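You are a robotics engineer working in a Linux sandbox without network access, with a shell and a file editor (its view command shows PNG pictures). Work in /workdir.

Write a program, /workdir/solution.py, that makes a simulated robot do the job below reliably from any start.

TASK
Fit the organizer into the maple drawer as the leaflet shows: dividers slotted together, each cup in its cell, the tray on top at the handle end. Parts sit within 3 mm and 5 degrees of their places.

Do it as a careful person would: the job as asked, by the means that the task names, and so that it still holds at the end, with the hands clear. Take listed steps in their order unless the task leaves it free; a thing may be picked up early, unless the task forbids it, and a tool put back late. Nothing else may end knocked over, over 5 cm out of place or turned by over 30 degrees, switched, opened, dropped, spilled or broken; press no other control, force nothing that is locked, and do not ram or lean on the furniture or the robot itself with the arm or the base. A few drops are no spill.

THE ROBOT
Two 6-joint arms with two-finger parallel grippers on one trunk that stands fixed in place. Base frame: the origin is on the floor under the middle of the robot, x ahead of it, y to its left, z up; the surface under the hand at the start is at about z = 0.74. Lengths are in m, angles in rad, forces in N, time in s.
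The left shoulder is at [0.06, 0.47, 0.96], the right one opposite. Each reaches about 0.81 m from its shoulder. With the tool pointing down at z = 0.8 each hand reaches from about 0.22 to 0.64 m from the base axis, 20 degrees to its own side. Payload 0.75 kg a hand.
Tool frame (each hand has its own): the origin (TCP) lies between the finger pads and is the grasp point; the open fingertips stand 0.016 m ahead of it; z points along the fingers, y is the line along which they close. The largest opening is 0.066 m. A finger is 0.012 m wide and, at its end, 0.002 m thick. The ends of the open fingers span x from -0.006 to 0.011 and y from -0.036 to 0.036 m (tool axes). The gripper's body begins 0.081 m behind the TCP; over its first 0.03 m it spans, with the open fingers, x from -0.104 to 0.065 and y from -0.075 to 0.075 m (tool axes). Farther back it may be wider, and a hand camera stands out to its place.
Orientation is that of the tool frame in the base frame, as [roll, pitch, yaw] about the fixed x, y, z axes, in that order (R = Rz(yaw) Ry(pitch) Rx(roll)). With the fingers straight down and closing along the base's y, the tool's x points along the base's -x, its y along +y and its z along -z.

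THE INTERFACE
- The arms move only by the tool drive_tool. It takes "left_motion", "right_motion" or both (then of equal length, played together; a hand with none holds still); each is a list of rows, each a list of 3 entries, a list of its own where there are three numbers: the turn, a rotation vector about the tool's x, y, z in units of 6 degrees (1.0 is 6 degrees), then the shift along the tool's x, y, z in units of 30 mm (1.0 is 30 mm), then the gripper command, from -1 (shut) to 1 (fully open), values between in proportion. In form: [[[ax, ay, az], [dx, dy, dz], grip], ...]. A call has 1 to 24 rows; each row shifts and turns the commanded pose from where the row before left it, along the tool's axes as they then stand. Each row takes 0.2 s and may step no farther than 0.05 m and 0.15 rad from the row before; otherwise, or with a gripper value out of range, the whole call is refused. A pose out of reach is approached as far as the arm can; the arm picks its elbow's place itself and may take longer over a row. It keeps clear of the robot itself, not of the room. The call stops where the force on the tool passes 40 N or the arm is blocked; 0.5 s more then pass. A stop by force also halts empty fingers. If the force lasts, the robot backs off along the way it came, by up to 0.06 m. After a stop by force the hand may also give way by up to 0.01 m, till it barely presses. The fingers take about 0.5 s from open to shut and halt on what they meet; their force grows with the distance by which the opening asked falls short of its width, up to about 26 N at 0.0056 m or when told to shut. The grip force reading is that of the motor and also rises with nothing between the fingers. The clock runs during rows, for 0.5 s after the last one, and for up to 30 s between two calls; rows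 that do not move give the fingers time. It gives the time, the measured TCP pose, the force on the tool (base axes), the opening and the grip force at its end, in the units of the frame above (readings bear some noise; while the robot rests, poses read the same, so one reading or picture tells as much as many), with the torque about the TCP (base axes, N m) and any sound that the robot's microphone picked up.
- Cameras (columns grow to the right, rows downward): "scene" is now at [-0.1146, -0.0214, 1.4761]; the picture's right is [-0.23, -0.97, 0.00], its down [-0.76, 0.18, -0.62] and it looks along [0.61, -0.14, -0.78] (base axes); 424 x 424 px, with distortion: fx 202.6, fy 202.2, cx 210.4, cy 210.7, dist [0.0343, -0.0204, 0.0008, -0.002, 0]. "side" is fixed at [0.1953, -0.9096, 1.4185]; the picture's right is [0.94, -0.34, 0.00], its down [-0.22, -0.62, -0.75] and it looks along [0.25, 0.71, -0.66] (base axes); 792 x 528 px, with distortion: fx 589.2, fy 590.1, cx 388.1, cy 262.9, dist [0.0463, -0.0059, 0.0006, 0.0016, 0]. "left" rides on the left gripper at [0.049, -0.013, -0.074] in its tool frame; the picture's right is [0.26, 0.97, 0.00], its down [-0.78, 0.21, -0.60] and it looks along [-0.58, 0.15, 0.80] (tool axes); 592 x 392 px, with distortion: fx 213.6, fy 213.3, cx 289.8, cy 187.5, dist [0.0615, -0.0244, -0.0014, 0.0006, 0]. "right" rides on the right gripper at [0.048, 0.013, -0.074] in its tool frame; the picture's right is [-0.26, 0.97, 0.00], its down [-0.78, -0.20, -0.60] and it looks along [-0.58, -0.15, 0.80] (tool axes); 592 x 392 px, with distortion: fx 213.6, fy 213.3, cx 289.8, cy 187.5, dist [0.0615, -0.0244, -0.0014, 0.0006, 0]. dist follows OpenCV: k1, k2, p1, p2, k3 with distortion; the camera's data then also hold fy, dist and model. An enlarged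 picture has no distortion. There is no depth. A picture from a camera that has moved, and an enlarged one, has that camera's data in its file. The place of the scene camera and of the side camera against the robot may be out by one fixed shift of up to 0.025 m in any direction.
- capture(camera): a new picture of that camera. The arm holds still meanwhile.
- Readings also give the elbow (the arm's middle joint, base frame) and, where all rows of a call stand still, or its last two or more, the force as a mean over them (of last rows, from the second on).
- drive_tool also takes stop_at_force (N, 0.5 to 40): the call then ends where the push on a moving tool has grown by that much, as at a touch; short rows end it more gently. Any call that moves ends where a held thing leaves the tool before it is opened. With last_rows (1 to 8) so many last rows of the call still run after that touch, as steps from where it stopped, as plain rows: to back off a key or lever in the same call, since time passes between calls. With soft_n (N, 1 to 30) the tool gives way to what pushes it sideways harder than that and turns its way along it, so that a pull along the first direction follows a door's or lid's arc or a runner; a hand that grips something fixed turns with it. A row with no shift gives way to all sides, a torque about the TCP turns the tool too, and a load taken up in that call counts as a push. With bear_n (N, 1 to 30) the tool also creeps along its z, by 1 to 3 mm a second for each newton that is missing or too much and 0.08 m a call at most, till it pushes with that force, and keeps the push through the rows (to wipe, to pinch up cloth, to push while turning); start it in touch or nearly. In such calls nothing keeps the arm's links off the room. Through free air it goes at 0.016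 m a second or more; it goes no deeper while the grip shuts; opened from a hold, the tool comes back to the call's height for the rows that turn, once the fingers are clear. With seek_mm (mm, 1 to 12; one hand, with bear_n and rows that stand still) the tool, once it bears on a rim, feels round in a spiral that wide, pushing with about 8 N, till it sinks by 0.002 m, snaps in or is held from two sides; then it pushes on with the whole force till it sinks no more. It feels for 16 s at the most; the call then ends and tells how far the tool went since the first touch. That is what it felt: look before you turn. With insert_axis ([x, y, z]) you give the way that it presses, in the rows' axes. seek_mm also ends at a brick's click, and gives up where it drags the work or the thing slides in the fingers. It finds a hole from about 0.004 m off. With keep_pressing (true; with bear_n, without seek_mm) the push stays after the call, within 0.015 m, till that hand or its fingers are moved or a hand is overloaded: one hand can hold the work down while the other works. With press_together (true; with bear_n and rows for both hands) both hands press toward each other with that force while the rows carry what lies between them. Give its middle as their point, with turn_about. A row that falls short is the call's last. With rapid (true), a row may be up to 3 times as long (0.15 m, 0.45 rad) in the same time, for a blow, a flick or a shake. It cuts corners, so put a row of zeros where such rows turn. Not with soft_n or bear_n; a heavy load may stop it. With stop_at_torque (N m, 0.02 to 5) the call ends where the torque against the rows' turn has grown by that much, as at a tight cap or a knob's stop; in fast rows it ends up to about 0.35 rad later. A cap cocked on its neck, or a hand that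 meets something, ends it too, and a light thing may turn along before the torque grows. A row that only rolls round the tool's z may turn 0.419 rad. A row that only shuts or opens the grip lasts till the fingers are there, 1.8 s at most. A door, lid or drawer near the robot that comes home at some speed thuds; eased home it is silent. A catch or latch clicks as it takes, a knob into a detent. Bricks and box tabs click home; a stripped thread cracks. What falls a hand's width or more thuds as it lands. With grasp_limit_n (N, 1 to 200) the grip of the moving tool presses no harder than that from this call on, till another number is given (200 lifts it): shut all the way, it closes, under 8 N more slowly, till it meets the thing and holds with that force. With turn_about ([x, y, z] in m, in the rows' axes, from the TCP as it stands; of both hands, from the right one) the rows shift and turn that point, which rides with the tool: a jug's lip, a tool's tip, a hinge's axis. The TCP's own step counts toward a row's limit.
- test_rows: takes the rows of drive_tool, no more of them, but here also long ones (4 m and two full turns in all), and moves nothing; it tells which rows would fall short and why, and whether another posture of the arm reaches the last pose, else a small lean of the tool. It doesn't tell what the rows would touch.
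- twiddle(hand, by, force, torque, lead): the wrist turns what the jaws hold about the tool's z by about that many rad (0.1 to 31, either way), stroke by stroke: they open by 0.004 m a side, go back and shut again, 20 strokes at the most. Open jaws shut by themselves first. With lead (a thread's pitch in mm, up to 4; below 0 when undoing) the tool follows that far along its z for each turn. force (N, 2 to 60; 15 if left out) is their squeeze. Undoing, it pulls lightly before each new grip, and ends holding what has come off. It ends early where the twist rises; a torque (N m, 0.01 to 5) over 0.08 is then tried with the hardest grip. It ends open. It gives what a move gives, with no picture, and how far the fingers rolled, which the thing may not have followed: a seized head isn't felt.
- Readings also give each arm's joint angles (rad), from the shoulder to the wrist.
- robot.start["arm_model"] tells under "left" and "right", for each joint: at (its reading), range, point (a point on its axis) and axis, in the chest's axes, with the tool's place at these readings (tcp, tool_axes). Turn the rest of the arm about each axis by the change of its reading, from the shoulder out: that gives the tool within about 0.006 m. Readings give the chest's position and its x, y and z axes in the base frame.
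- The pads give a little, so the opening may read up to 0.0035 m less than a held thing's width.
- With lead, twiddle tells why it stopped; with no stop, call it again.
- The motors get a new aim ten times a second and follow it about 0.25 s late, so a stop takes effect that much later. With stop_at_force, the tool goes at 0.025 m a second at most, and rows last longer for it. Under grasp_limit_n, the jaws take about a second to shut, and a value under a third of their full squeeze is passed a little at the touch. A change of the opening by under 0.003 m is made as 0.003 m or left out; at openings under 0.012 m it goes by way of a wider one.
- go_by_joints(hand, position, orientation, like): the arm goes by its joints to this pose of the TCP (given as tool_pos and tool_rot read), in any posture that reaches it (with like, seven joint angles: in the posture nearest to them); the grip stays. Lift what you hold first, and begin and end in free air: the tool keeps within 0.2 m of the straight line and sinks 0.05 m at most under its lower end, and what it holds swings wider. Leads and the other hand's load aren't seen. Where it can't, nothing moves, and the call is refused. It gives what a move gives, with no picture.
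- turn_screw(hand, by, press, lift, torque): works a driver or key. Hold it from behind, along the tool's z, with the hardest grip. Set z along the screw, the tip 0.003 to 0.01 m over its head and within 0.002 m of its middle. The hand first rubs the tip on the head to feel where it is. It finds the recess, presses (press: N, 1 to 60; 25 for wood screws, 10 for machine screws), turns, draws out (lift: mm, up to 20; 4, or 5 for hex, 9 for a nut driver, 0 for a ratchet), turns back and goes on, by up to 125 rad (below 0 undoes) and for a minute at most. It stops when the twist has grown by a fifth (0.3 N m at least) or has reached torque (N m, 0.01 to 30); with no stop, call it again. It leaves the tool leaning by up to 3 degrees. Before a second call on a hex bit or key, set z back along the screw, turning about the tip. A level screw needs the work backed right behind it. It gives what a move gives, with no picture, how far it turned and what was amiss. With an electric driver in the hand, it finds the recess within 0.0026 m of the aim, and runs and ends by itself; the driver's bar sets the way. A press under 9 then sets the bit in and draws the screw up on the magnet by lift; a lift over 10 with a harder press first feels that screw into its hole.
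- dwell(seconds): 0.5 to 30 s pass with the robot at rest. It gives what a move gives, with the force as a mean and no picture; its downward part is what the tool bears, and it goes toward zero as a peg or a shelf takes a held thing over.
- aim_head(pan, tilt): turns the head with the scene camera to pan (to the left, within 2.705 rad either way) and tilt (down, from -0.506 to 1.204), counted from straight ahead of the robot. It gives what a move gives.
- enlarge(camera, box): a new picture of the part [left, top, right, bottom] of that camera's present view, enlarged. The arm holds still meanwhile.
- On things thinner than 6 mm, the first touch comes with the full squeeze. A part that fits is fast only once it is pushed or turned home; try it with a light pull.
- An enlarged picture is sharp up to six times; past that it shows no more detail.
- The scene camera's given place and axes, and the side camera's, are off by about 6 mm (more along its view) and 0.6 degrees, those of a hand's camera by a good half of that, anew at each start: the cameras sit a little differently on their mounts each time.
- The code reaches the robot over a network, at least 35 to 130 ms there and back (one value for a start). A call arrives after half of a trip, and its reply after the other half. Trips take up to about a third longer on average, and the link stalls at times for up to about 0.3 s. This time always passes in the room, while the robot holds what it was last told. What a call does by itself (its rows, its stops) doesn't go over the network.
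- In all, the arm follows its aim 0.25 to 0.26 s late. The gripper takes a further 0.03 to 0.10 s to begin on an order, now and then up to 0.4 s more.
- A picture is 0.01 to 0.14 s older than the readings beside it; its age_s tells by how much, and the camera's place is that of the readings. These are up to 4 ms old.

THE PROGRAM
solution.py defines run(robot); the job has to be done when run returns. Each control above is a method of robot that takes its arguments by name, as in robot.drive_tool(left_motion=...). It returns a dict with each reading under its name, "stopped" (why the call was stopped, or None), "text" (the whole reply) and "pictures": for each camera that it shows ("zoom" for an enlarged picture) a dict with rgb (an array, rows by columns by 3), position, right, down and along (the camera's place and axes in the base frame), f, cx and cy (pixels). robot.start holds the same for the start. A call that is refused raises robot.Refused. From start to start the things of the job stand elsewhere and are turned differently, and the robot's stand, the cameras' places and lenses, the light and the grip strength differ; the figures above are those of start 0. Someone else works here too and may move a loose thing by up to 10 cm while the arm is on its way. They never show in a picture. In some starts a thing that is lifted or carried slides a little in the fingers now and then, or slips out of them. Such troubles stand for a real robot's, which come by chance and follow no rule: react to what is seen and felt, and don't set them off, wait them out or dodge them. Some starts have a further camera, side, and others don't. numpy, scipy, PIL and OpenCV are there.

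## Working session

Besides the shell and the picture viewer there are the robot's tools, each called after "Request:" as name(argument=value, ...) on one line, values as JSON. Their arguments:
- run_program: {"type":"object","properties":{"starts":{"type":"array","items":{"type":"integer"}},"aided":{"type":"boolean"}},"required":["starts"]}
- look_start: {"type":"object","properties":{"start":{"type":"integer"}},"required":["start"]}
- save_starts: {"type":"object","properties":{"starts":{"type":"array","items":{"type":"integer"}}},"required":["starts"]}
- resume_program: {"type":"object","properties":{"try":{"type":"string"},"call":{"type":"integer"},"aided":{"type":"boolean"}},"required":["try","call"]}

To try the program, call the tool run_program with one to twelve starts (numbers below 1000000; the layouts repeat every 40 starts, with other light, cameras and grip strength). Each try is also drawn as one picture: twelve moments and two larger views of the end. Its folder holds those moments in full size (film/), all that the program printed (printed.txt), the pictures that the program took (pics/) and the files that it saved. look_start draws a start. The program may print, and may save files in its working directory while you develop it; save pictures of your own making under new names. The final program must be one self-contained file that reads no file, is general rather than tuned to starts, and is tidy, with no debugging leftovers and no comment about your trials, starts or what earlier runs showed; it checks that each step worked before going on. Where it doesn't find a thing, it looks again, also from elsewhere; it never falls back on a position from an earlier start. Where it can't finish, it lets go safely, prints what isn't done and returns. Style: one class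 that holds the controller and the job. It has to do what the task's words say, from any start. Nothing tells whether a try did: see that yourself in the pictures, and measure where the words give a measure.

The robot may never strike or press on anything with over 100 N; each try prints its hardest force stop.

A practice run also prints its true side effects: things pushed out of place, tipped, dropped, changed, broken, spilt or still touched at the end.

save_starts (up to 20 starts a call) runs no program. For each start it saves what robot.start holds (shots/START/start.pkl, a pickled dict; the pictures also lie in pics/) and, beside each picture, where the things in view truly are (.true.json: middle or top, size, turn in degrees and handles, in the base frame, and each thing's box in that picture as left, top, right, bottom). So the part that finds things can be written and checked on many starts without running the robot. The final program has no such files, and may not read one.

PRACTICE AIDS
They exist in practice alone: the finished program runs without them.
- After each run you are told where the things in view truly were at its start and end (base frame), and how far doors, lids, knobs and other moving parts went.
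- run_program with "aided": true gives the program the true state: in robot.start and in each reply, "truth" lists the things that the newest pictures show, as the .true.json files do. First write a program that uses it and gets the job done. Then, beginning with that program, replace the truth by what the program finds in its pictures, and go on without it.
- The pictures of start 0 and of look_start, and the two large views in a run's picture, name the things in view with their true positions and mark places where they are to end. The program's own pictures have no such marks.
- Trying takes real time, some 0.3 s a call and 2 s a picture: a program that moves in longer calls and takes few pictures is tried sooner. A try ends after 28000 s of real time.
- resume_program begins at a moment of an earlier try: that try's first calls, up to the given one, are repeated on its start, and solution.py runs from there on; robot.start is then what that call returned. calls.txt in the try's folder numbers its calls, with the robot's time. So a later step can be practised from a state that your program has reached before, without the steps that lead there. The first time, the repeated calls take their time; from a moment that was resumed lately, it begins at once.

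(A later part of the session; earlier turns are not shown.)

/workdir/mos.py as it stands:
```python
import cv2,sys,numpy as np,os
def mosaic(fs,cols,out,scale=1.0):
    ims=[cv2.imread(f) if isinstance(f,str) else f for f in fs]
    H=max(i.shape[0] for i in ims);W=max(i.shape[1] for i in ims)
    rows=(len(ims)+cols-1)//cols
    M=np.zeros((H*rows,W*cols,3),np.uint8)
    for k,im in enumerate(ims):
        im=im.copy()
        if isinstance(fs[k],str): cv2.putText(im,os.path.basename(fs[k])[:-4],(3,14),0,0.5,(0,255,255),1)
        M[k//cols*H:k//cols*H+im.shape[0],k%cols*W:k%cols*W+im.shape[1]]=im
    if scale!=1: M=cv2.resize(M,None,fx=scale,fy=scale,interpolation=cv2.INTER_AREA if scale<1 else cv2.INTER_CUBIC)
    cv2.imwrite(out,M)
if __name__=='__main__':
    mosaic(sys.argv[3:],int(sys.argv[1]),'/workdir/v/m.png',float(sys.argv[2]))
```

```bash
cd /workdir && cat src/z_dev.py dev/lib.py; ls runs/013_start0 runs/013_start0/* | head -80
```

```text
# ======================= development only
import pickle, time, traceback, sys, os
np.set_printoptions(suppress=True, linewidth=220, precision=2)
_LOG = open('dev.txt', 'w')
_STATE = Record(calls=0, truth=None, n=0, t=0, fits=[], moves=[], snaps=[], looks=[])
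def dlog(*a):
    print(f'[{_STATE.calls}]', *a, file=_LOG, flush=True)
def _bare(r): return {a: (b if a != 'pictures' else {c: {d: e for d, e in p.items() if d != 'rgb'} for c, p in b.items()}) for a, b in r.items()}
class _Rec:
    def __init__(s, robot):
        s._r = robot; s.start = robot.start; s.Refused = robot.Refused; s.log = []
    def __getattr__(s, name):
        def call(**k):
            r = getattr(s._r, name)(**k); _STATE.calls += 1
            if r.get('truth') and r.get('pictures'): _STATE.truth = r['truth']
            _STATE.t = r.get('time_s', _STATE.t); _STATE.reply = r
            for p in (r.get('pictures') or {}).values(): p['call'] = _STATE.calls
            s.log.append((name, k, _bare(r)))
            odd = [l for l in r.get('text', '').split('\n') if any(w in l for w in ('reach', 'short', 'sound', 'heard', 'thud'))]
            if r.get('stopped') or odd: dlog('REPLY', name, r.get('stopped'), '|', odd)
            return r
        return call
_KIND = {'maple drawer case': 'drawer', 'long divider': 'long', 'cross divider': 'cross', 'blue organizer cup': 'blue', 'white organizer cup': 'white', 'sliding top tray': 'tray', 'divider board': 'rack'}
def _wrap(name, after=None, before=None):
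    old = getattr(Fitter, name)
    def new(self, *a, **k):
        t0 = time.time(); pre = before(self, *a, **k) if before else None
        r = old(self, *a, **k)
        if after: after(self, r, time.time() - t0, pre, *a, **k)
        return r
    setattr(Fitter, name, new)
def _tw(t): return str(np.round(t / spread(1, 1), 1))
def _short(n): return ''.join(w[0] for w in n.split()) if ' ' in n else n
_fit = fit
def fit(view, *a, **k):
    r = _fit(view, *a, **k); _STATE.fits.append(r)
    return r
def _draw(v, r):
    scale = 1.5 if v.rgb.shape[1] < 700 else 1
    im = cv2.resize(v.rgb[..., ::-1], None, fx=scale, fy=scale, interpolation=cv2.INTER_CUBIC)
    m = cv2.resize(v.free.astype(np.uint8), None, fx=scale, fy=scale, interpolation=cv2.INTER_NEAREST)
    cv2.drawContours(im, cv2.findContours(m, cv2.RETR_LIST, cv2.CHAIN_APPROX_SIMPLE)[0], -1, (255, 128, 0), 1)
    if r is not None:
        for u, n, g in zip(r.edges.pixel, r.edges.normal, r.good):
            t = n[::-1] * [1, -1]; a = (u + .5 - 2 * t) * scale - .5; b = (u + .5 + 2 * t) * scale - .5
            cv2.line(im, tuple((a * 16).astype(int).tolist()), tuple((b * 16).astype(int).tolist()), (0, 255, 0) if g else (0, 0, 255), 1, cv2.LINE_AA, 4)
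    return im
def _true(self, n):
    if not _STATE.truth: return ''
    T = _STATE.truth['things'] if isinstance(_STATE.truth, dict) else _STATE.truth
    c = self.corners(n).mean(0) if n != 'drawer' else apply(self.pose(n), np.array([-.0275, 0, .05]))
    t = min((t for t in T if _KIND.get(t['name']) == self.kind[n]), key=lambda t: np.linalg.norm(c - t['centre']), default=None)
    return '' if t is None else f" vs truth {np.round((c - t['centre']) * 1e3).astype(int)} tilt {t.get('tilt')}"
def _rel(self, n):
    if n in PLAN and 'drawer' not in self.lost:
        t = offset(np.eye(4), inv(self.nearest_place(n)) @ self.pose(n))
        if np.abs(t[:2]).max() < .03:
            J = adjoint(inv(self.pose(n))) @ (self.influence(n) - self.influence('drawer'))
            return ' rel ' + _tw(t) + ' sd ' + str(np.round(np.sqrt(np.diag(J @ self.covariance @ J.T)) / spread(1, 1), 1))
    return ''
def _m0(self, *a, **k): _STATE.fits = []
def _m1(self, r, dt, pre, camera, view, names, *a, **k):
    f = _STATE.fits[-1] if _STATE.fits[-1] is not None and names[0] in r[1] else _STATE.fits[0]
    _STATE.looks.append((camera, view, f, r, self.local))
_wrap('measure', _m1, _m0)
def _snap(self): return deepcopy({k: vars(self)[k] for k in (*ESTIMATE, 'angles', 'width', 'lost', 'eyes', 'keep_out', 'grip', 'opening')})
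def _w0(self, pictures, names, *a, **k):
    _STATE.looks = []; return _snap(self)
def _w1(self, r, dt, pre, pictures, names, guesses, *a, **k):
    n = names[0]; L = _STATE.looks; m = max(len(pictures), 1); chosen = [l for l in L if l[4] is self.local]
    merits = [round(sum(l[3][1].get(x, 0) for l in L[i:i + m] for x in [n, *self.riders(n)])) for i in range(0, len(L), m)]
    if chosen:
        ims = [_draw(v, f) for _, v, f, _, _ in chosen]; H = max(i.shape[0] for i in ims)
        cv2.imwrite(f'fit{_STATE.calls:03d}.jpg', np.hstack([cv2.copyMakeBorder(i, 0, H - i.shape[0], 0, 0, 0) for i in ims]), [cv2.IMWRITE_JPEG_QUALITY, 80])
    dlog(f'  look {dt:.1f}s', ' | '.join(c + ' ' + ' '.join(f'{_short(x)}:{s:.2f}' for x, s in rr[0].items()) + f' n{None if f is None else f.count[0]}' for c, _, f, rr, _ in chosen),
         merits, 'inn', _tw(offset(np.eye(4), inv(pre['local'][n]) @ self.local[n])) if n not in self.lost else np.round(self.pose(n)[:3, 3], 3), _rel(self, n), _true(self, n))
    _STATE.snaps.append(dict(call=_STATE.calls, names=list(names), pre=pre, post=_snap(self), pictures={c: {d: e for d, e in p.items() if d != 'rgb'} for c, p in pictures.items()}))
_wrap('weigh', _w1, _w0)
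def _f1(self, r, dt, pre, hand, postures, *a, **k):
    c = self.chain[hand]; e = offset(forward(c, postures[-1]), forward(c, self.angles[hand]))
    dlog(f'    mv {hand[0]} n{len(postures)} d{np.linalg.norm(forward(c, postures[-1])[:3, 3] - forward(c, pre)[:3, 3]) * 1e3:.1f} err', np.round(e[:3] * 1e3, 1), 'q', np.round((self.angles[hand] - postures[-1]) * 1e3).astype(int), 'w', self.width[hand])
    _STATE.moves.append((hand, pre, postures[-1], self.angles[hand], len(postures), _STATE.calls, _STATE.t))
_wrap('follow', _f1, lambda self, hand, *a, **k: self.angles[hand].copy())
def _g(g):
    T = g.pose
    return f'tip {np.round(apply(T, FINGERTIP) * 1e3)} z {np.round(T[:3, 2], 2)} w {getattr(g, "width", 0) * 1e3:.0f}'
_wrap('plan', lambda self, r, dt, pre, name: dlog(f'PLAN {name} {dt:.1f}s cost {r.cost:.1f}', r.hand, _g(r.grasp), f'z {r.place[2, 3]:.3f}' if r.meeting is None else f'> {_g(r.second)} at {np.round(r.meeting[:3, 3], 2)}'))
for _n in ('grasp', 'hand_over', 'put', 'calibrate', 'press', 'locate', 'install', 'inspect', 'set_down', 'forget', 'enter', 'let_go'):
    _wrap(_n, None, lambda self, *a, _n=_n, **k: dlog(_n.upper(), [x for x in a if isinstance(x, (str, bool))], f't={_STATE.t}'))
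_wrap('locate', None, lambda self, name, camera, picture, fallen: _STATE.snaps.append(dict(call=_STATE.calls, locate=(name, camera, fallen), pre=_snap(self), last=picture['call'])))
_wrap('calibrate', lambda self, r, dt, pre, hand: dlog('  slack', np.round(self.slack[hand] * 1e3), 'mount', _tw(offset(self.mount[hand], self.local[hand + ' camera'])), 'trim', np.round(self.trim[hand] * 1e3).tolist()))
_wrap('jaws', lambda self, r, dt, pre, hand, o: dlog('    jaws', hand, round(o, 3), self.width[hand]))
_wrap('travel', lambda self, r, dt, pre, hand, goal: dlog(f'    travel {hand} {dt:.1f}s', np.round(goal, 2)))
_print = print
def print(*a, **k):
    _print(*a, **k)
    if 'file' not in k: dlog('PRINT', *a)
def run(robot):
    rec = _Rec(robot); t0 = time.time(); c0 = time.process_time()
    f = Fitter(rec)
    try: f.work()
    except Exception:
        dlog(traceback.format_exc()); _print(traceback.format_exc()[-600:])
    finally:
        print('real', round(time.time() - t0), 'cpu', round(time.process_time() - c0), 'calls', _STATE.calls, 'sim', _STATE.t)
        pickle.dump(dict(log=rec.log, moves=_STATE.moves, snaps=_STATE.snaps, start=_bare(robot.start)), open('log.pkl', 'wb'))
import sys,json,glob,pickle,time,os
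sys.path.insert(0,'/workdir')
from mos import mosaic
open('/tmp/sol_lib.py','w').write(''.join(open(_f).read() for _f in sorted(glob.glob('/workdir/src/[a-y]_*.py'))))
exec(compile(open('/tmp/sol_lib.py').read(),'/tmp/sol_lib.py','exec'))
np.set_printoptions(suppress=True,linewidth=200,precision=3)
def load(fn):
    p=json.load(open(fn[:-4]+'.json')); p['rgb']=cv2.imread(fn)[...,::-1].copy(); return p
KIND={'maple drawer case':'drawer','long divider':'long','cross divider':'cross','blue organizer cup':'blue','white organizer cup':'white','sliding top tray':'tray','divider board':'rack'}
def tposes(things):
    out=[]
    for t in things:
        k=KIND.get(t['name'])
        if not k: continue
        y=np.radians(t['yaw']+(90 if k=='rack' else 0)); T=flat(*t['centre'][:2],t['centre'][2]-t['size'][2]/2,y)
        if k=='drawer': T=T@frame([.0275,0,0])
        out.append((k,T))
    return out
def truth(s):
    T={}
    for f in glob.glob(f'/workdir/shots/{s%40}/pics/*.true.json'):
        for t in json.load(open(f))['things']: T[(t['name'],tuple(t['centre']))]=t
    o=tposes([T[k] for k in sorted(T)])
    if not any(k=='rack' for k,_ in o):
        d=[T for k,T in o if k in('long','cross')]; R=d[0].copy(); R[:3,3]=np.mean([T[:3,3] for T in d],0); R[2,3]=.74; o.append(('rack',R))
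    return o
def draw(v,r,scale=2):
    im=cv2.resize(v.rgb[...,::-1],None,fx=scale,fy=scale,interpolation=cv2.INTER_CUBIC)
    m=cv2.resize(v.free.astype(np.uint8),None,fx=scale,fy=scale,interpolation=cv2.INTER_NEAREST)
    cs,_=cv2.findContours(m,cv2.RETR_LIST,cv2.CHAIN_APPROX_SIMPLE); cv2.drawContours(im,cs,-1,(255,128,0),1)
    if r is not None:
      for u,n,g in zip(r.edges.pixel,r.edges.normal,r.good):
        t=n[::-1]*[1,-1]; a=(u+.5-2*t)*scale-.5;b=(u+.5+2*t)*scale-.5
        cv2.line(im,tuple((a*16).astype(int).tolist()),tuple((b*16).astype(int).tolist()),(0,255,0) if g else (0,0,255),1,cv2.LINE_AA,4)
    return im
def staged(s):
    """A Fitter with the true layout of a start, arms at rest."""
    st=pickle.load(open(f'/workdir/shots/{s}/start.pkl','rb')); f=Fitter(Record(start=st)); t=dict(truth(s))
    for h in HANDS: f.angles[h]=f.rest[h].copy()
    for n in ('drawer','rack','white cup','blue cup','tray'): f.set(n,None,t[f.kind[n]],spread(1,1))
    f.lost=set(); behind=f.corners('drawer')
    f.keep_out[2:] = [block((behind[:, 0].max() + 0.07, 2), behind[:, 1].mean() + np.array([-0.3, 0.3]), (0, 1.02))]
    return f
def gdesc(g):
    T=g.pose; p=apply(T,FINGERTIP)*1e3
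    return f'({p[0]:.0f},{p[1]:.0f} l{np.degrees(np.arcsin(T[0,2]+T[1,2])):.0f} w{g.width*1e3:.0f})'
class Run:
    def __init__(s,d):
        s.d=d='/workdir/runs/'+d; s.L=L=pickle.load(open(d+'/log.pkl','rb')); st=L['start']
        for c,p in st['pictures'].items(): p['rgb']=cv2.imread(f'{d}/pics/000_{c}.png')
        s.f=Fitter(Record(start=st)); s.snaps=L['snaps']
        fs=sorted((f for f in glob.glob(d+'/pics/*.png') if not os.path.basename(f).startswith('000')),key=lambda f:int(os.path.basename(f).split('_')[0]))
        s.files=dict(zip([i+1 for i,l in enumerate(L['log']) if l[2].get('pictures')],fs))
    def pic(s,n):
        p=next(iter(s.L['log'][n-1][2]['pictures'].values())); return dict(p,rgb=cv2.imread(s.files[n])[...,::-1].copy())
    def at(s,call,which='pre'):
        sn=[x for x in s.snaps if x['call']==call and 'names' in x][0]; vars(s.f).update(deepcopy(sn[which]))
        return s.f,{c:s.pic(p['call']) for c,p in sn['pictures'].items()},sn['names']
runs/013_start0/calls.txt
runs/013_start0/dev.txt
runs/013_start0/film.png
runs/013_start0/fit008.jpg
runs/013_start0/fit009.jpg
runs/013_start0/fit011.jpg
runs/013_start0/fit013.jpg
runs/013_start0/fit015.jpg
runs/013_start0/fit018.jpg
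runs/013_start0/fit020.jpg
runs/013_start0/fit023.jpg
runs/013_start0/fit026.jpg
runs/013_start0/fit029.jpg
runs/013_start0/fit037.jpg
runs/013_start0/fit039.jpg
runs/013_start0/fit042.jpg
runs/013_start0/fit045.jpg
runs/013_start0/fit046.jpg
runs/013_start0/fit050.jpg
runs/013_start0/fit051.jpg
runs/013_start0/fit052.jpg
runs/013_start0/fit053.jpg
runs/013_start0/fit054.jpg
runs/013_start0/fit055.jpg
runs/013_start0/fit056.jpg
runs/013_start0/fit057.jpg
runs/013_start0/log.pkl
runs/013_start0/printed.txt
runs/013_start0/solution.py

runs/013_start0:
calls.txt
dev.txt
film
film.png
fit008.jpg
fit009.jpg
fit011.jpg
fit013.jpg
fit015.jpg
fit018.jpg
fit020.jpg
fit023.jpg
fit026.jpg
fit029.jpg
fit037.jpg
fit039.jpg
fit042.jpg
fit045.jpg
fit046.jpg
fit050.jpg
fit051.jpg
fit052.jpg
fit053.jpg
fit054.jpg
fit055.jpg
fit056.jpg
fit057.jpg
log.pkl
pics
printed.txt
solution.py

runs/013_start0/film:
00_0s.png
01_10s.png
02_19s.png
03_29s.png
04_39s.png
05_52s.png
06_58s.png
07_72s.png
08_86s.png
09_101s.png
10_112s.png
11_122s.png

runs/013_start0/pics:
000_left.json
000_left.png
```

```bash
cd /workdir && cut -c1-230 runs/013_start0/dev.txt | grep -v ' mv \|travel\|jaws'
```

```text
[7] LOCATE ['drawer', 'scene', False] t=9.4
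[8]   look 0.4s scene drawer:0.93 n392 [241, 173] inn [ 0.47 -0.14  0.74]   vs truth [18  9  0] tilt 0
[8] CALIBRATE ['left'] t=9.4
[9]   look 0.2s left drawer:0.91 n103 [74] inn [-11.1  14.1   0.    0.   -0.    0.2]   vs truth [ 4 -2  0] tilt 0
[11]   look 0.1s left drawer:0.82 n120 [89] inn [-0.8 -5.1  0.   0.  -0.  -0. ]   vs truth [ 9 -3  0] tilt 0
[13]   look 0.1s left drawer:0.76 n123 [77] inn [ 6.3  1.7  0.   0.  -0.  -0.1]   vs truth [7 4 0] tilt 0
[15]   look 0.1s left drawer:0.82 n251 [149] inn [-2.4  0.3  0.   0.  -0.   0.1]   vs truth [7 1 0] tilt 0
[18]   look 0.1s left drawer:0.96 n142 [93] inn [-0.9  1.6 -0.  -0.  -0.  -0. ]   vs truth [5 0 0] tilt 0
[19]   slack [ -9.  -5.   6.  13. -15. -66.] mount [-6.3  3.3  6.2  0.1 -0.4  0. ] trim [[-3.0, -10.0, 8.0, -4.0, 6.0, -2.0], [-2.0, -2.0, 2.0, 2.0, -3.0, -0.0]]
[19] CALIBRATE ['right'] t=45.8
[20]   look 0.3s right drawer:0.91 n149 [103] inn [-0.5  0.4  0.   0.   0.  -0. ]   vs truth [5 0 0] tilt 0
[23]   look 0.2s right drawer:0.78 n183 [92] inn [ 0.2 -1.  -0.   0.  -0.   0.1]   vs truth [6 0 0] tilt 0
[26]   look 0.2s right drawer:0.81 n236 [124] inn [-2.2  2.9  0.   0.   0.  -0.2]   vs truth [ 3 -2  0] tilt 0
[29]   look 0.1s right drawer:0.84 n232 [149] inn [ 0.8 -1.1  0.1  0.   0.   0.1]   vs truth [ 4 -1  0] tilt 0
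[31]   slack [ 28.  -4.  -5. -80.  -8.  -2.] mount [ 2.6  1.8  4.2 -0.  -0.2 -0. ] trim [[-2.0, -2.0, -0.0, -1.0, 1.0, -3.0], [-1.0, -2.0, -2.0, 2.0, -1.0, 1.0]]
[31] INSTALL ['first long divider'] t=75.3
[34] LOCATE ['rack', 'scene', False] t=75.3
[37]   look 7.9s scene rack:0.87 fld:0.40 sld:0.85 fcd:0.77 scd:0.68 n282 | left rack:0.69 fld:0.85 sld:0.86 fcd:0.81 scd:0.69 n175 | right rack:0.94 fld:0.85 sld:0.61 fcd:0.94 scd:0.94 n64 [871, 495] inn [0.48 0.19 0.74]   vs tru
[37] LOCATE ['white cup', 'scene', False] t=75.3
[39]   look 2.4s scene wc:0.86 n92 | right wc:0.39 n280 [64, 65, 65] inn [ 0.35 -0.47  0.74]   vs truth [ 7 -4 -4] tilt 0
[39] LOCATE ['blue cup', 'scene', False] t=75.3
[42]   look 1.9s scene bc:0.94 n68 | left bc:0.92 n64 | right bc:0.82 n94 [153, 151, 151] inn [ 0.58 -0.43  0.75]   vs truth [4 1 1] tilt 0
[42] LOCATE ['tray', 'scene', False] t=75.3
[45]   look 0.4s scene tray:0.95 n196 | left tray:1.00 n52 | right tray:0.77 n352 [232] inn [ 0.47 -0.55  0.75]   vs truth [5 0 0] tilt 0
[46]   look 1.7s scene rack:0.86 fld:0.27 sld:0.87 fcd:0.71 scd:0.68 n282 [289, 290] inn [ 0.1 -0.1  0.  -0.   0.   0. ]   vs truth [ 1 -1  0] tilt 0
[46] FORGET ['first long divider'] t=75.3
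[46] PRINT first long divider: the first long divider isn't where it was
[46] INSTALL ['first long divider'] t=75.3
[49] LOCATE ['first long divider', 'scene', False] t=75.3
[50]   look 0.2s scene fld:0.66 n136 [42, 46] inn [ 0.23 -0.08  0.74]   vs truth [-243 -288  -11] tilt 0
[51]   look 0.1s scene fld:0.64 n147 [46, 45] inn [ 0.3 -0.7 -2.6 -0.  -0.2  0.1]   vs truth [-242 -288  -13] tilt 0
[51] PRINT first long divider: no way to carry it
[51] INSTALL ['first long divider'] t=75.3
[52]   look 0.1s scene fld:0.63 n145 [46, 47] inn [ 0.3 -0.2 -0.3 -0.1 -0.1  0. ]   vs truth [-241 -288  -13] tilt 0
[52] PRINT first long divider: no way to carry it
[52] INSTALL ['first long divider'] t=75.3
[53]   look 0.1s scene fld:0.64 n144 [46, 46] inn [ 0.1 -0.4 -1.2  0.  -0.2  0.1]   vs truth [-241 -288  -14] tilt 0
[53] PRINT first long divider: no way to carry it
[53] INSTALL ['first long divider'] t=75.3
[54]   look 0.1s scene fld:0.64 n144 [47, 47] inn [ 0.4 -0.7 -2.3  0.1 -0.  -0. ]   vs truth [-240 -287  -17] tilt 0
[54] PRINT first long divider: no way to carry it
[54] INSTALL ['first long divider'] t=75.3
[55]   look 0.1s scene fld:0.63 n144 [46, 46] inn [ 0.  -0.2 -1.   0.  -0.3  0.1]   vs truth [-239 -287  -18] tilt 0
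[55] PRINT first long divider: no way to carry it
[55] INSTALL ['first long divider'] t=75.3
[56]   look 0.1s scene fld:0.63 n142 [45, 48] inn [ 0.1 -0.2 -0.7  0.  -0.1  0. ]   vs truth [-239 -287  -18] tilt 0
[56] PRINT first long divider: no way to carry it
[56] INSTALL ['first long divider'] t=75.3
[57]   look 0.1s scene fld:0.63 n143 [45, 46] inn [ 0.1 -0.3 -1.1  0.  -0.1  0. ]   vs truth [-239 -287  -19] tilt 0
[57] PRINT first long divider: no way to carry it
[57] PRINT Not done: first long divider, second long divider, first cross divider, second cross divider, white cup, blue cup, tray
[57] PRINT real 227 cpu 59 calls 57 sim 75.3
```

View /workdir/runs/013_start0/fit046.jpg

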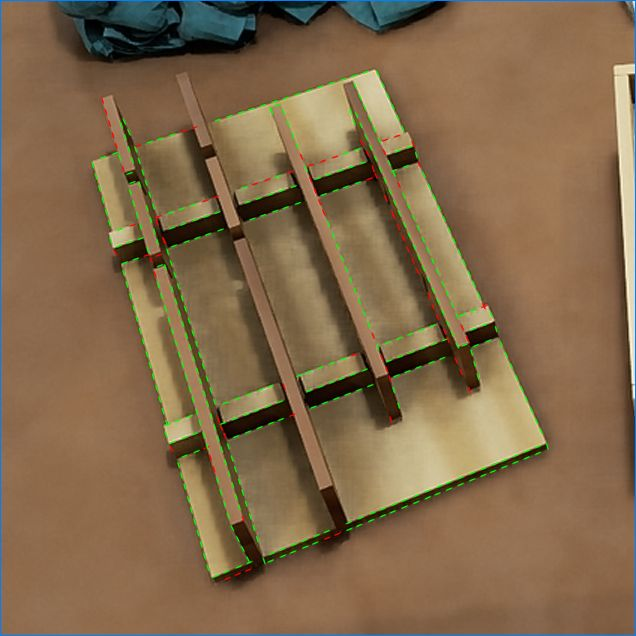

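View /workdir/runs/013_start0/fit037.jpg

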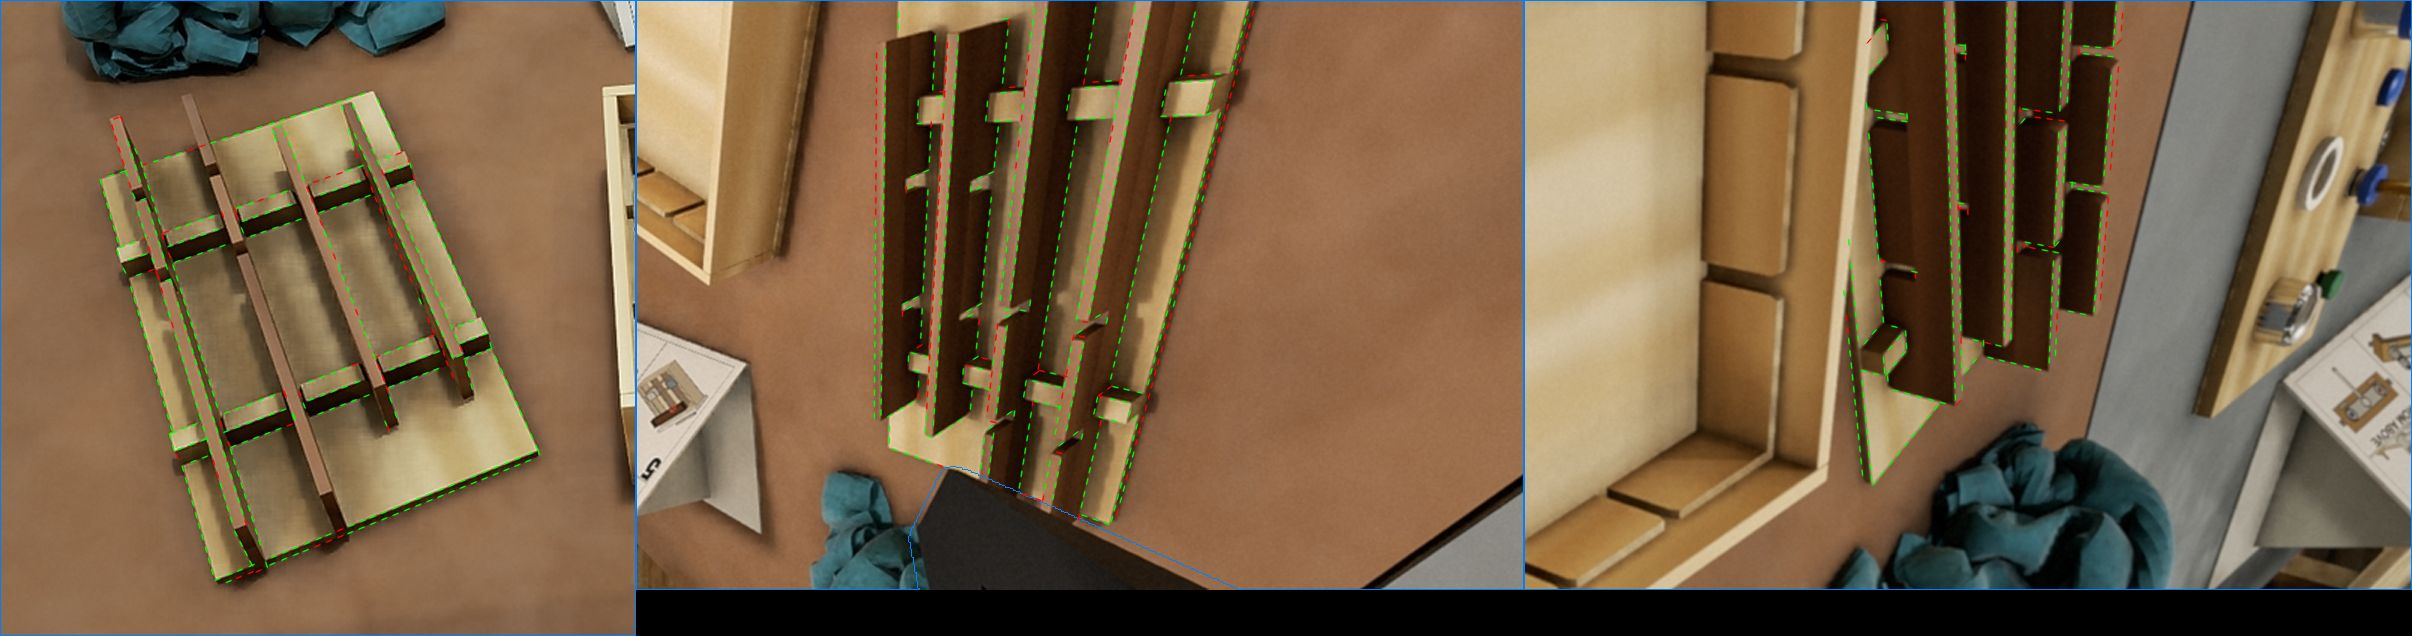

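```bash
cd /workdir && for s in 11 31 4; do echo == $s; cut -c1-250 runs/013_start$s/dev.txt | grep -v ' mv \|travel\|jaws' | grep -B4 "PRINT" | head -70; done
```

```text
== 11
[104] GRASP ['second long divider', 'left'] t=211.5
[108]   look 1.6s scene rack:0.84 sld:0.74 fcd:0.95 scd:0.94 n267 | left rack:0.77 sld:0.42 fcd:0.93 scd:0.68 n123 [518, 522] inn [-0.1  0.1 -0.1  0.   0.   0.1]   vs truth [-2  1 -1] tilt 0
[110]   look 1.0s left rack:0.77 sld:0.35 fcd:0.70 scd:0.94 n117 [151, 147] inn [ 0.2  0.2 -0.  -0.   0.   0.1]   vs truth [-2  2 -1] tilt 0
[110] FORGET ['second long divider'] t=234.3
[110] PRINT second long divider: the second long divider isn't where it was
--
[132] GRASP ['second long divider', 'left'] t=246.1
[136]   look 0.4s scene sld:0.97 n32 | left sld:0.49 n139 [45, 44] inn [-1.6 -0.   2.9 -0.   0.1 -0.1]   vs truth [-109   19    8] tilt 0
[138]   look 0.3s left sld:0.43 n150 [0, 0] inn [0. 0. 0. 0. 0. 0.]   vs truth [-109   19    8] tilt 0
[138] FORGET ['second long divider'] t=316.2
[138] PRINT second long divider: the second long divider isn't where it was
--
[160] GRASP ['second long divider', 'left'] t=325.6
[164]   look 0.3s scene sld:0.90 n20 | left sld:0.50 n131 [39, 34] inn [-0.   0.1 -1.   0.1 -0.   0. ]   vs truth [-106   59    7] tilt 0
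[166]   look 0.4s left sld:0.47 n147 [0, 21] inn [-9.7 -1.4 -0.3  0.   0.1 -0.9]   vs truth [-105   50    8] tilt 0
[166] FORGET ['second long divider'] t=397.8
[166] PRINT second long divider: the second long divider isn't where it was
--
[184] LOCATE ['second long divider', 'scene', True] t=407.2
[187]   look 4.5s scene sld:0.97 n78 | left sld:0.43 n129 | right sld:0.44 n126 [101, 42, 127, 107, 104, 109, 102, 81, 112, 91] inn [ 0.49 -0.11  0.73]   vs truth [-86  10 -20] tilt 0
[187]   look 0.0s  [] inn [0. 0. 0. 0. 0. 0.]   vs truth [-86  10 -20] tilt 0
[187] FORGET ['second long divider'] t=407.2
[187] PRINT second long divider: the second long divider isn't where it was
--
[206] GRASP ['second long divider', 'left'] t=407.2
[210]   look 0.3s scene sld:0.96 n74 | left sld:0.53 n139 [69, 69] inn [-1.8  0.2 -2.   0.1 -0.1 -0. ]   vs truth [-104   11    1] tilt 0
[212]   look 0.4s left sld:0.42 n144 [0, 0] inn [0. 0. 0. 0. 0. 0.]   vs truth [-104   11    1] tilt 0
[212] FORGET ['second long divider'] t=531.6
[212] PRINT second long divider: the second long divider isn't where it was
--
[234] GRASP ['second long divider', 'left'] t=541.4
[238]   look 0.3s scene sld:1.00 n28 | left sld:0.55 n142 [57, 50] inn [ 0.3 -0.1 -2.6 -0.1 -0.  -0.1]   vs truth [-93   8 -12] tilt 0
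[240]   look 0.3s left sld:0.48 n145 [38, 39] inn [-0.2  0.  -0.2 -0.1  0.1  0.2]   vs truth [-93   8 -12] tilt 0
[240] FORGET ['second long divider'] t=617.7
[240] PRINT second long divider: the second long divider isn't where it was
--
[262] GRASP ['second long divider', 'left'] t=627.7
[266]   look 0.4s scene sld:0.82 n33 | left sld:0.30 n132 [18, 20] inn [ 0.   0.2 -0.1  0.  -0.  -0. ]   vs truth [-115   14   13] tilt 0
[269]   look 0.3s left sld:0.38 n140 [0, 0] inn [0. 0. 0. 0. 0. 0.]   vs truth [-115   14   13] tilt 0
[269] FORGET ['second long divider'] t=704.7
[269] PRINT second long divider: the second long divider isn't where it was
--
[287]   look 0.5s scene sld:0.34 n120 | left sld:0.64 n22 | right sld:0.26 n102 [10, 10] inn [ 0.52 -0.31  0.75]   vs truth [ -45 -190    0] tilt 0
[287] LOCATE ['second long divider', 'scene', True] t=714.4
[290]   look 6.4s scene sld:0.97 n112 | left sld:0.48 n128 | right sld:0.34 n121 [102, 97, 62, 96, 87, 105, 89, 89, 100, 105] inn [ 0.48 -0.11  0.74]   vs truth [-91   9 -15] tilt 0
[291]   look 0.2s scene sld:0.93 n46 [25, 24] inn [ 0.6 -0.2 -0.2  0.1 -0.1 -0. ]   vs truth [-91   9 -15] tilt 0
[291] PRINT second long divider: no way to carry it
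[291] PRINT Not done: second long divider, first cross divider, second cross divider, white cup, blue cup, tray
[291] PRINT real 1922 cpu 996 calls 291 sim 714.4
== 31
[101]   look 0.3s scene sld:0.87 n107 [74, 74] inn [-0.5 -0.4 -2.1 -0.2  2.4 -0.6]   vs truth [ 1 -6 -1] tilt 5
[101] GRASP ['second long divider', 'right'] t=214.1
[106]   look 0.4s scene sld:0.85 n108 | right sld:0.54 n136 [123, 123] inn [-0.2 -0.1 -0.4 -0.1  0.   0.1]   vs truth [ 2 -5  0] tilt 5
[108]   look 0.2s right sld:0.54 n136 [49, 49] inn [ 0.1 -0.1  0.4 -0.1  0.1 -0. ]   vs truth [ 1 -5  0] tilt 5
[108] PRINT second long divider: the second long divider isn't where it was
--
[113]   look 0.2s scene sld:0.89 n125 [80, 80] inn [-0.1  0.  -0.3 -0.  -0.1  0. ]   vs truth [ 1 -5  0] tilt 11
[113] GRASP ['second long divider', 'right'] t=237.3
[117]   look 0.4s scene sld:0.81 n124 | right sld:0.59 n142 [125, 126] inn [-0.1  0.1 -0.2  0.1  0.   0.1]   vs truth [ 0 -5 -1] tilt 11
[119]   look 0.2s right sld:0.62 n138 [55, 56] inn [-0.5 -0.   0.7 -0.   0.4 -0. ]   vs truth [ 0 -5  0] tilt 11
[119] PRINT second long divider: the second long divider isn't where it was
--
[353] GRASP ['tray', 'right'] t=627.3
[357]   look 0.6s scene tray:0.64 n45 | right tray:0.58 n232 [65, 69] inn [-0.  -0.1 -0.  -0.   0.1  0.1]   vs truth [-4 -7 -2] tilt 0
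[360]   look 0.4s right tray:0.51 n224 [45, 43] inn [ 0.2  0.3 -0.1 -0.  -0.   0.1]   vs truth [-4 -6 -2] tilt 0
[360] FORGET ['tray'] t=642.7
[360] PRINT tray: the tray isn't where it was
--
[370] GRASP ['tray', 'right'] t=652.3
[374]   look 0.4s scene tray:0.67 n45 | right tray:0.60 n231 [67, 69] inn [-0.1 -0.3 -0.2 -0.   0.   0.1]   vs truth [-4 -6 -2] tilt 0
[377]   look 0.4s right tray:0.54 n224 [46, 45] inn [ 0.1  0.  -0.1 -0.  -0.1  0. ]   vs truth [-4 -6 -2] tilt 0
[377] FORGET ['tray'] t=673.7
[377] PRINT tray: the tray isn't where it was
--
[387] PLAN tray 1.5s cost 1.3 right tip [26. 40. 11.] z [ 0.   -0.34 -0.94] w 4 z 0.048
[387] GRASP ['tray', 'right'] t=683.3
[391]   look 0.5s scene tray:0.53 n45 | right tray:0.60 n229 [62, 63] inn [-0.1 -0.5 -0.3 -0.  -0.   0.1]   vs truth [-4 -6 -2] tilt 0
[391] FORGET ['tray'] t=701.1
[391] PRINT tray: the tray isn't where it was
--
[401] GRASP ['tray', 'right'] t=711.2
[405]   look 0.4s scene tray:0.65 n46 | right tray:0.63 n230 [68, 63] inn [ 0.  -0.3 -0.1 -0.   0.   0.1]   vs truth [-4 -6 -2] tilt 0
[408]   look 0.4s right tray:0.54 n223 [47, 49] inn [ 0.1  0.1 -0.1 -0.  -0.  -0. ]   vs truth [-5 -6 -2] tilt 0
[408] FORGET ['tray'] t=732.2
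[408] PRINT tray: the tray isn't where it was
--
[418] GRASP ['tray', 'right'] t=741.9
[422]   look 0.5s scene tray:0.61 n46 | right tray:0.63 n232 [71, 68] inn [-0.  -0.2 -0.1 -0.   0.1  0.1]   vs truth [-4 -6 -2] tilt 0
[425]   look 0.4s right tray:0.53 n226 [48, 48] inn [ 0.1  0.2 -0.1 -0.  -0.   0.1]   vs truth [-4 -6 -2] tilt 0
[425] FORGET ['tray'] t=762.4
[425] PRINT tray: the tray isn't where it was
--
[435] GRASP ['tray', 'right'] t=772.1
[438]   look 0.8s scene tray:0.87 n190 | right tray:0.45 n228 [93, 93] inn [ 0.  -0.2 -0.  -0.   0.1  0. ]   vs truth [-4 -6 -2] tilt 0
[440]   look 0.5s right tray:0.42 n218 [0, 0] inn [0. 0. 0. 0. 0. 0.]   vs truth [-4 -6 -2] tilt 0
[440] FORGET ['tray'] t=791.2
[440] PRINT tray: the tray isn't where it was
--
[449] GRASP ['tray', 'right'] t=798.4
[453]   look 0.4s scene tray:0.65 n46 | right tray:0.59 n232 [69, 69] inn [ 0.  -0.3 -0.1 -0.  -0.   0. ]   vs truth [-4 -6 -2] tilt 0
[456]   look 0.4s right tray:0.53 n225 [46, 47] inn [ 0.1  0.1 -0.  -0.  -0.   0.1]   vs truth [-4 -6 -2] tilt 0
[456] FORGET ['tray'] t=820.3
[456] PRINT tray: the tray isn't where it was
--
[466] GRASP ['tray', 'right'] t=830.0
[470]   look 0.4s scene tray:0.70 n46 | right tray:0.62 n229 [70, 70] inn [ 0.1 -0.2 -0.   0.   0.1  0.2]   vs truth [-4 -6 -2] tilt 0
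[472]   look 0.4s right tray:0.54 n224 [44, 45] inn [ 0.2  0.1 -0.  -0.  -0.  -0. ]   vs truth [-4 -6 -2] tilt 0
[472] FORGET ['tray'] t=848.3
[472] PRINT tray: the tray isn't where it was
[475] PRINT Not done: tray
[475] PRINT real 1433 cpu 216 calls 475 sim 858.1
== 4
[238] GRASP ['white cup', 'right'] t=424.3
[242]   look 0.8s scene wc:0.93 n88 | right wc:0.86 n293 [168, 163] inn [ 0.2  0.3  0.4 -0.   0.1 -0.3]   vs truth [-6  0 -1] tilt 0
[244]   look 0.5s right wc:0.04 n327 [0, 0] inn [0. 0. 0. 0. 0. 0.]   vs truth [-104    3   -1] tilt 0
[244] FORGET ['white cup'] t=437.6
[244] PRINT white cup: the white cup isn't where it was
--
[298] PUT ['blue cup'] t=532.8
[303]   look 1.1s scene bc:0.58 drawer:0.91 n24 | left drawer:0.88 n0 [0, 18] inn [  1.7   7.6 -10.2   0.8  -1.7   0.6]  rel [  3.2   7.3 105.5   0.7  -1.9   0.3] sd [0.4 1.8 2.5 0.4 0.7 0.6]  vs truth [  3  -1 -10] tilt 0
[308]   look 0.9s scene bc:0.53 drawer:0.86 n15 | left drawer:0.88 n0 [10, 0] inn [-0.1  0.7 -1.  -0.   0.  -0.3]  rel [-0.9  1.7 50.3  0.1 -0.  -0.2] sd [0.6 1.7 2.5 0.4 0.5 0.6]  vs truth [  3   0 -11] tilt 1
[315]   look 0.9s scene drawer:0.87 n9 | left drawer:0.88 n0 [0, 7] inn [ 0.  -2.   2.6 -0.1  0.1 -0. ]  rel [-0.  -1.2 31.3 -0.   0.  -0. ] sd [0.7 3.7 5.4 0.5 0.6 0.6]  vs truth [ 1  0 -8] tilt 1
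[315] PRINT blue cup: it isn't seen in the hand
--
[316] PLAN blue cup 0.0s cost 0.0 right tip [-0. -5. 52.] z [-0.03 -0.01 -1.  ] w 0 z 0.008
[316] PUT ['blue cup'] t=564.3
[319]   look 0.7s scene bc:0.80 drawer:0.89 n25 | left drawer:0.88 n0 [23, 23] inn [ 0.  -1.   0.8 -0.1 -0.   0.3]  rel [  0.9  -0.5 117.4   0.1  -0.2   0.3] sd [0.4 1.6 2.1 0.3 0.5 0.5]  vs truth [ 1  0 -8] tilt 1
[323]   look 1.1s scene bc:0.31 drawer:0.88 n13 | left drawer:0.89 n0 [0, 0] inn [ 0. -0.  0. -0. -0.  0.]  rel [ 1.1 -0.2 49.6  0.1 -0.2 -0.2] sd [0.6 2.9 2.6 1.8 0.5 0.6]  vs truth [ 0  0 -7] tilt 1
[323] PRINT blue cup: it isn't seen in the hand
--
[324] PLAN blue cup 0.0s cost 0.0 right tip [-0. -4. 51.] z [-0.03 -0.01 -1.  ] w 0 z 0.008
[324] PUT ['blue cup'] t=574.6
[327]   look 0.7s scene bc:0.69 drawer:0.90 n26 | left drawer:0.89 n0 [20, 20] inn [ 0.2  0.7 -0.3  0.7 -0.2  0.2]  rel [ -0.9   0.2 117.9   0.6   0.2   0.5] sd [0.4 1.4 1.8 0.4 0.5 0.5]  vs truth [ 2  0 -8] tilt 2
[331]   look 1.1s scene bc:0.31 drawer:0.88 n13 | left drawer:0.88 n0 [0, 0] inn [ 0. -0.  0. -0. -0.  0.]  rel [-0.5  0.2 49.6  0.1  0.1 -0. ] sd [0.6 2.8 2.4 1.8 0.5 0.6]  vs truth [ 1  0 -7] tilt 2
[331] PRINT blue cup: it isn't seen in the hand
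--
[332] PLAN blue cup 0.0s cost 0.0 right tip [-0. -4. 52.] z [-0.03 -0.02 -1.  ] w 0 z 0.008
[332] PUT ['blue cup'] t=584.9
[335]   look 0.7s scene bc:0.68 drawer:0.90 n25 | left drawer:0.87 n0 [19, 19] inn [-0.1 -0.5  0.4 -0.9  0.1  0.3]  rel [ -1.4  -0.3 117.9  -1.    0.1   0.2] sd [0.3 1.4 1.8 0.4 0.5 0.5]  vs truth [ 1  0 -7] tilt 2
[340]   look 1.1s scene bc:0.20 drawer:0.88 n10 | left drawer:0.89 n0 [0, 0] inn [ 0. -0.  0. -0. -0.  0.]  rel [-1.1 -0.5 48.6  0.1  0.3  0. ] sd [0.6 2.8 2.3 1.9 0.5 0.6]  vs truth [ 1  0 -7] tilt 2
[340] PRINT blue cup: it isn't seen in the hand
--
[341] PLAN blue cup 0.0s cost 0.0 right tip [-0. -5. 51.] z [-0.03 -0.   -1.  ] w 0 z 0.008
[341] PUT ['blue cup'] t=596.6
[344]   look 0.7s scene bc:0.69 drawer:0.89 n26 | left drawer:0.88 n0 [21, 22] inn [ 0.1  0.2  0.1  0.   0.1 -0.2]  rel [  0.9  -1.5 117.8  -0.3  -0.1  -0.2] sd [0.3 1.3 1.7 0.3 0.5 0.5]  vs truth [ 1  0 -7] tilt 1
[348]   look 1.0s scene bc:0.23 drawer:0.87 n13 | left drawer:0.88 n0 [0, 0] inn [ 0. -0.  0. -0. -0.  0.]  rel [-0.5 -0.2 48.8 -0.   0.   0.1] sd [0.6 2.8 2.3 1.8 0.5 0.6]  vs truth [ 0  0 -7] tilt 1
[348] PRINT blue cup: it isn't seen in the hand
--
[349] PUT ['blue cup'] t=606.9
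[352]   look 0.7s scene bc:0.77 drawer:0.90 n26 | left drawer:0.88 n0 [23, 20] inn [-0.2  0.3 -0.5  0.6  0.2 -0.1]  rel [ -0.7   0.5 117.3   0.5   0.3  -0.2] sd [0.3 1.3 1.7 0.3 0.5 0.5]  vs truth [ 1  0 -8] tilt 1
[355]   look 0.7s scene bc:0.61 drawer:0.86 n18 | left drawer:0.89 n0 [12, 11] inn [-0.3  1.7 -1.8  0.1  0.2 -0.1]  rel [-1.2  3.1 47.8  0.2  0.4 -0.1] sd [0.4 1.3 2.  0.4 0.4 0.5]  vs truth [ 2  1 -9] tilt 1
[359]   look 0.7s scene drawer:0.88 n9 | left drawer:0.89 n0 [5, 6] inn [-0.  -0.1  0.2 -0.5  0.  -0.1]  rel [ 0.4 -0.1 29.3 -0.5  0.1 -0.1] sd [0.6 1.7 2.3 0.5 0.5 0.5]  vs truth [  3   1 -10] tilt 1
[359] PRINT blue cup: it isn't seen in the hand
--
[360] PLAN blue cup 0.0s cost 0.0 right tip [-0. -6. 53.] z [-0.02 -0.01 -1.  ] w 0 z 0.008
[360] PUT ['blue cup'] t=619.9
[363]   look 1.1s scene bc:0.65 drawer:0.90 n26 | left drawer:0.88 n0 [19, 21] inn [ 0.3 -1.   0.8  0.2 -0.3  0.1]  rel [  1.6  -0.8 118.7   0.   -0.5  -0.1] sd [0.4 1.4 1.8 0.4 0.4 0.5]  vs truth [ 2 -1 -8] tilt 1
[368]   look 1.1s scene bc:0.43 drawer:0.88 n14 | left drawer:0.89 n0 [0, 0] inn [ 0. -0.  0. -0.  0.  0.]  rel [-1.5 -0.7 50.2 -0.2 -0.1  0.1] sd [0.6 2.8 2.3 1.8 0.5 0.5]  vs truth [ 2  0 -9] tilt 1
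[368] PRINT blue cup: it isn't seen in the hand
--
[369] PLAN blue cup 0.0s cost 0.0 right tip [-0. -5. 52.] z [-0.03 -0.01 -1.  ] w 0 z 0.008
[369] PUT ['blue cup'] t=631.6
[372]   look 0.8s scene bc:0.65 drawer:0.91 n26 | left drawer:0.88 n0 [20, 19] inn [ 0.5  0.5 -0.1  0.3 -0.3 -0.6]  rel [  0.6  -0.4 115.8   0.2  -0.3  -0.8] sd [0.3 1.3 1.7 0.4 0.4 0.5]  vs truth [ 2 -1 -9] tilt 1
[376]   look 1.8s scene bc:0.33 drawer:0.89 n12 | left drawer:0.89 n0 [0, 0] inn [ 0. -0.  0. -0.  0.  0.]  rel [ 0.2  0.8 48.7  0.   0.1 -0.1] sd [0.6 2.8 2.3 1.8 0.5 0.6]  vs truth [ 2 -1 -8] tilt 2
[376] PRINT blue cup: it isn't seen in the hand
[376] SET_DOWN ['blue cup'] t=638.5
[379] LET_GO ['blue cup'] t=648.9
[383] PRINT Not done: blue cup, tray
[383] PRINT real 1133 cpu 137 calls 383 sim 660.2
```

```bash
cd /workdir && python mos.py 2 0.9 runs/013_start11/fit110.jpg runs/013_start31/fit108.jpg runs/013_start31/fit360.jpg runs/013_start4/fit323.jpg
```

```text
(no output)
```

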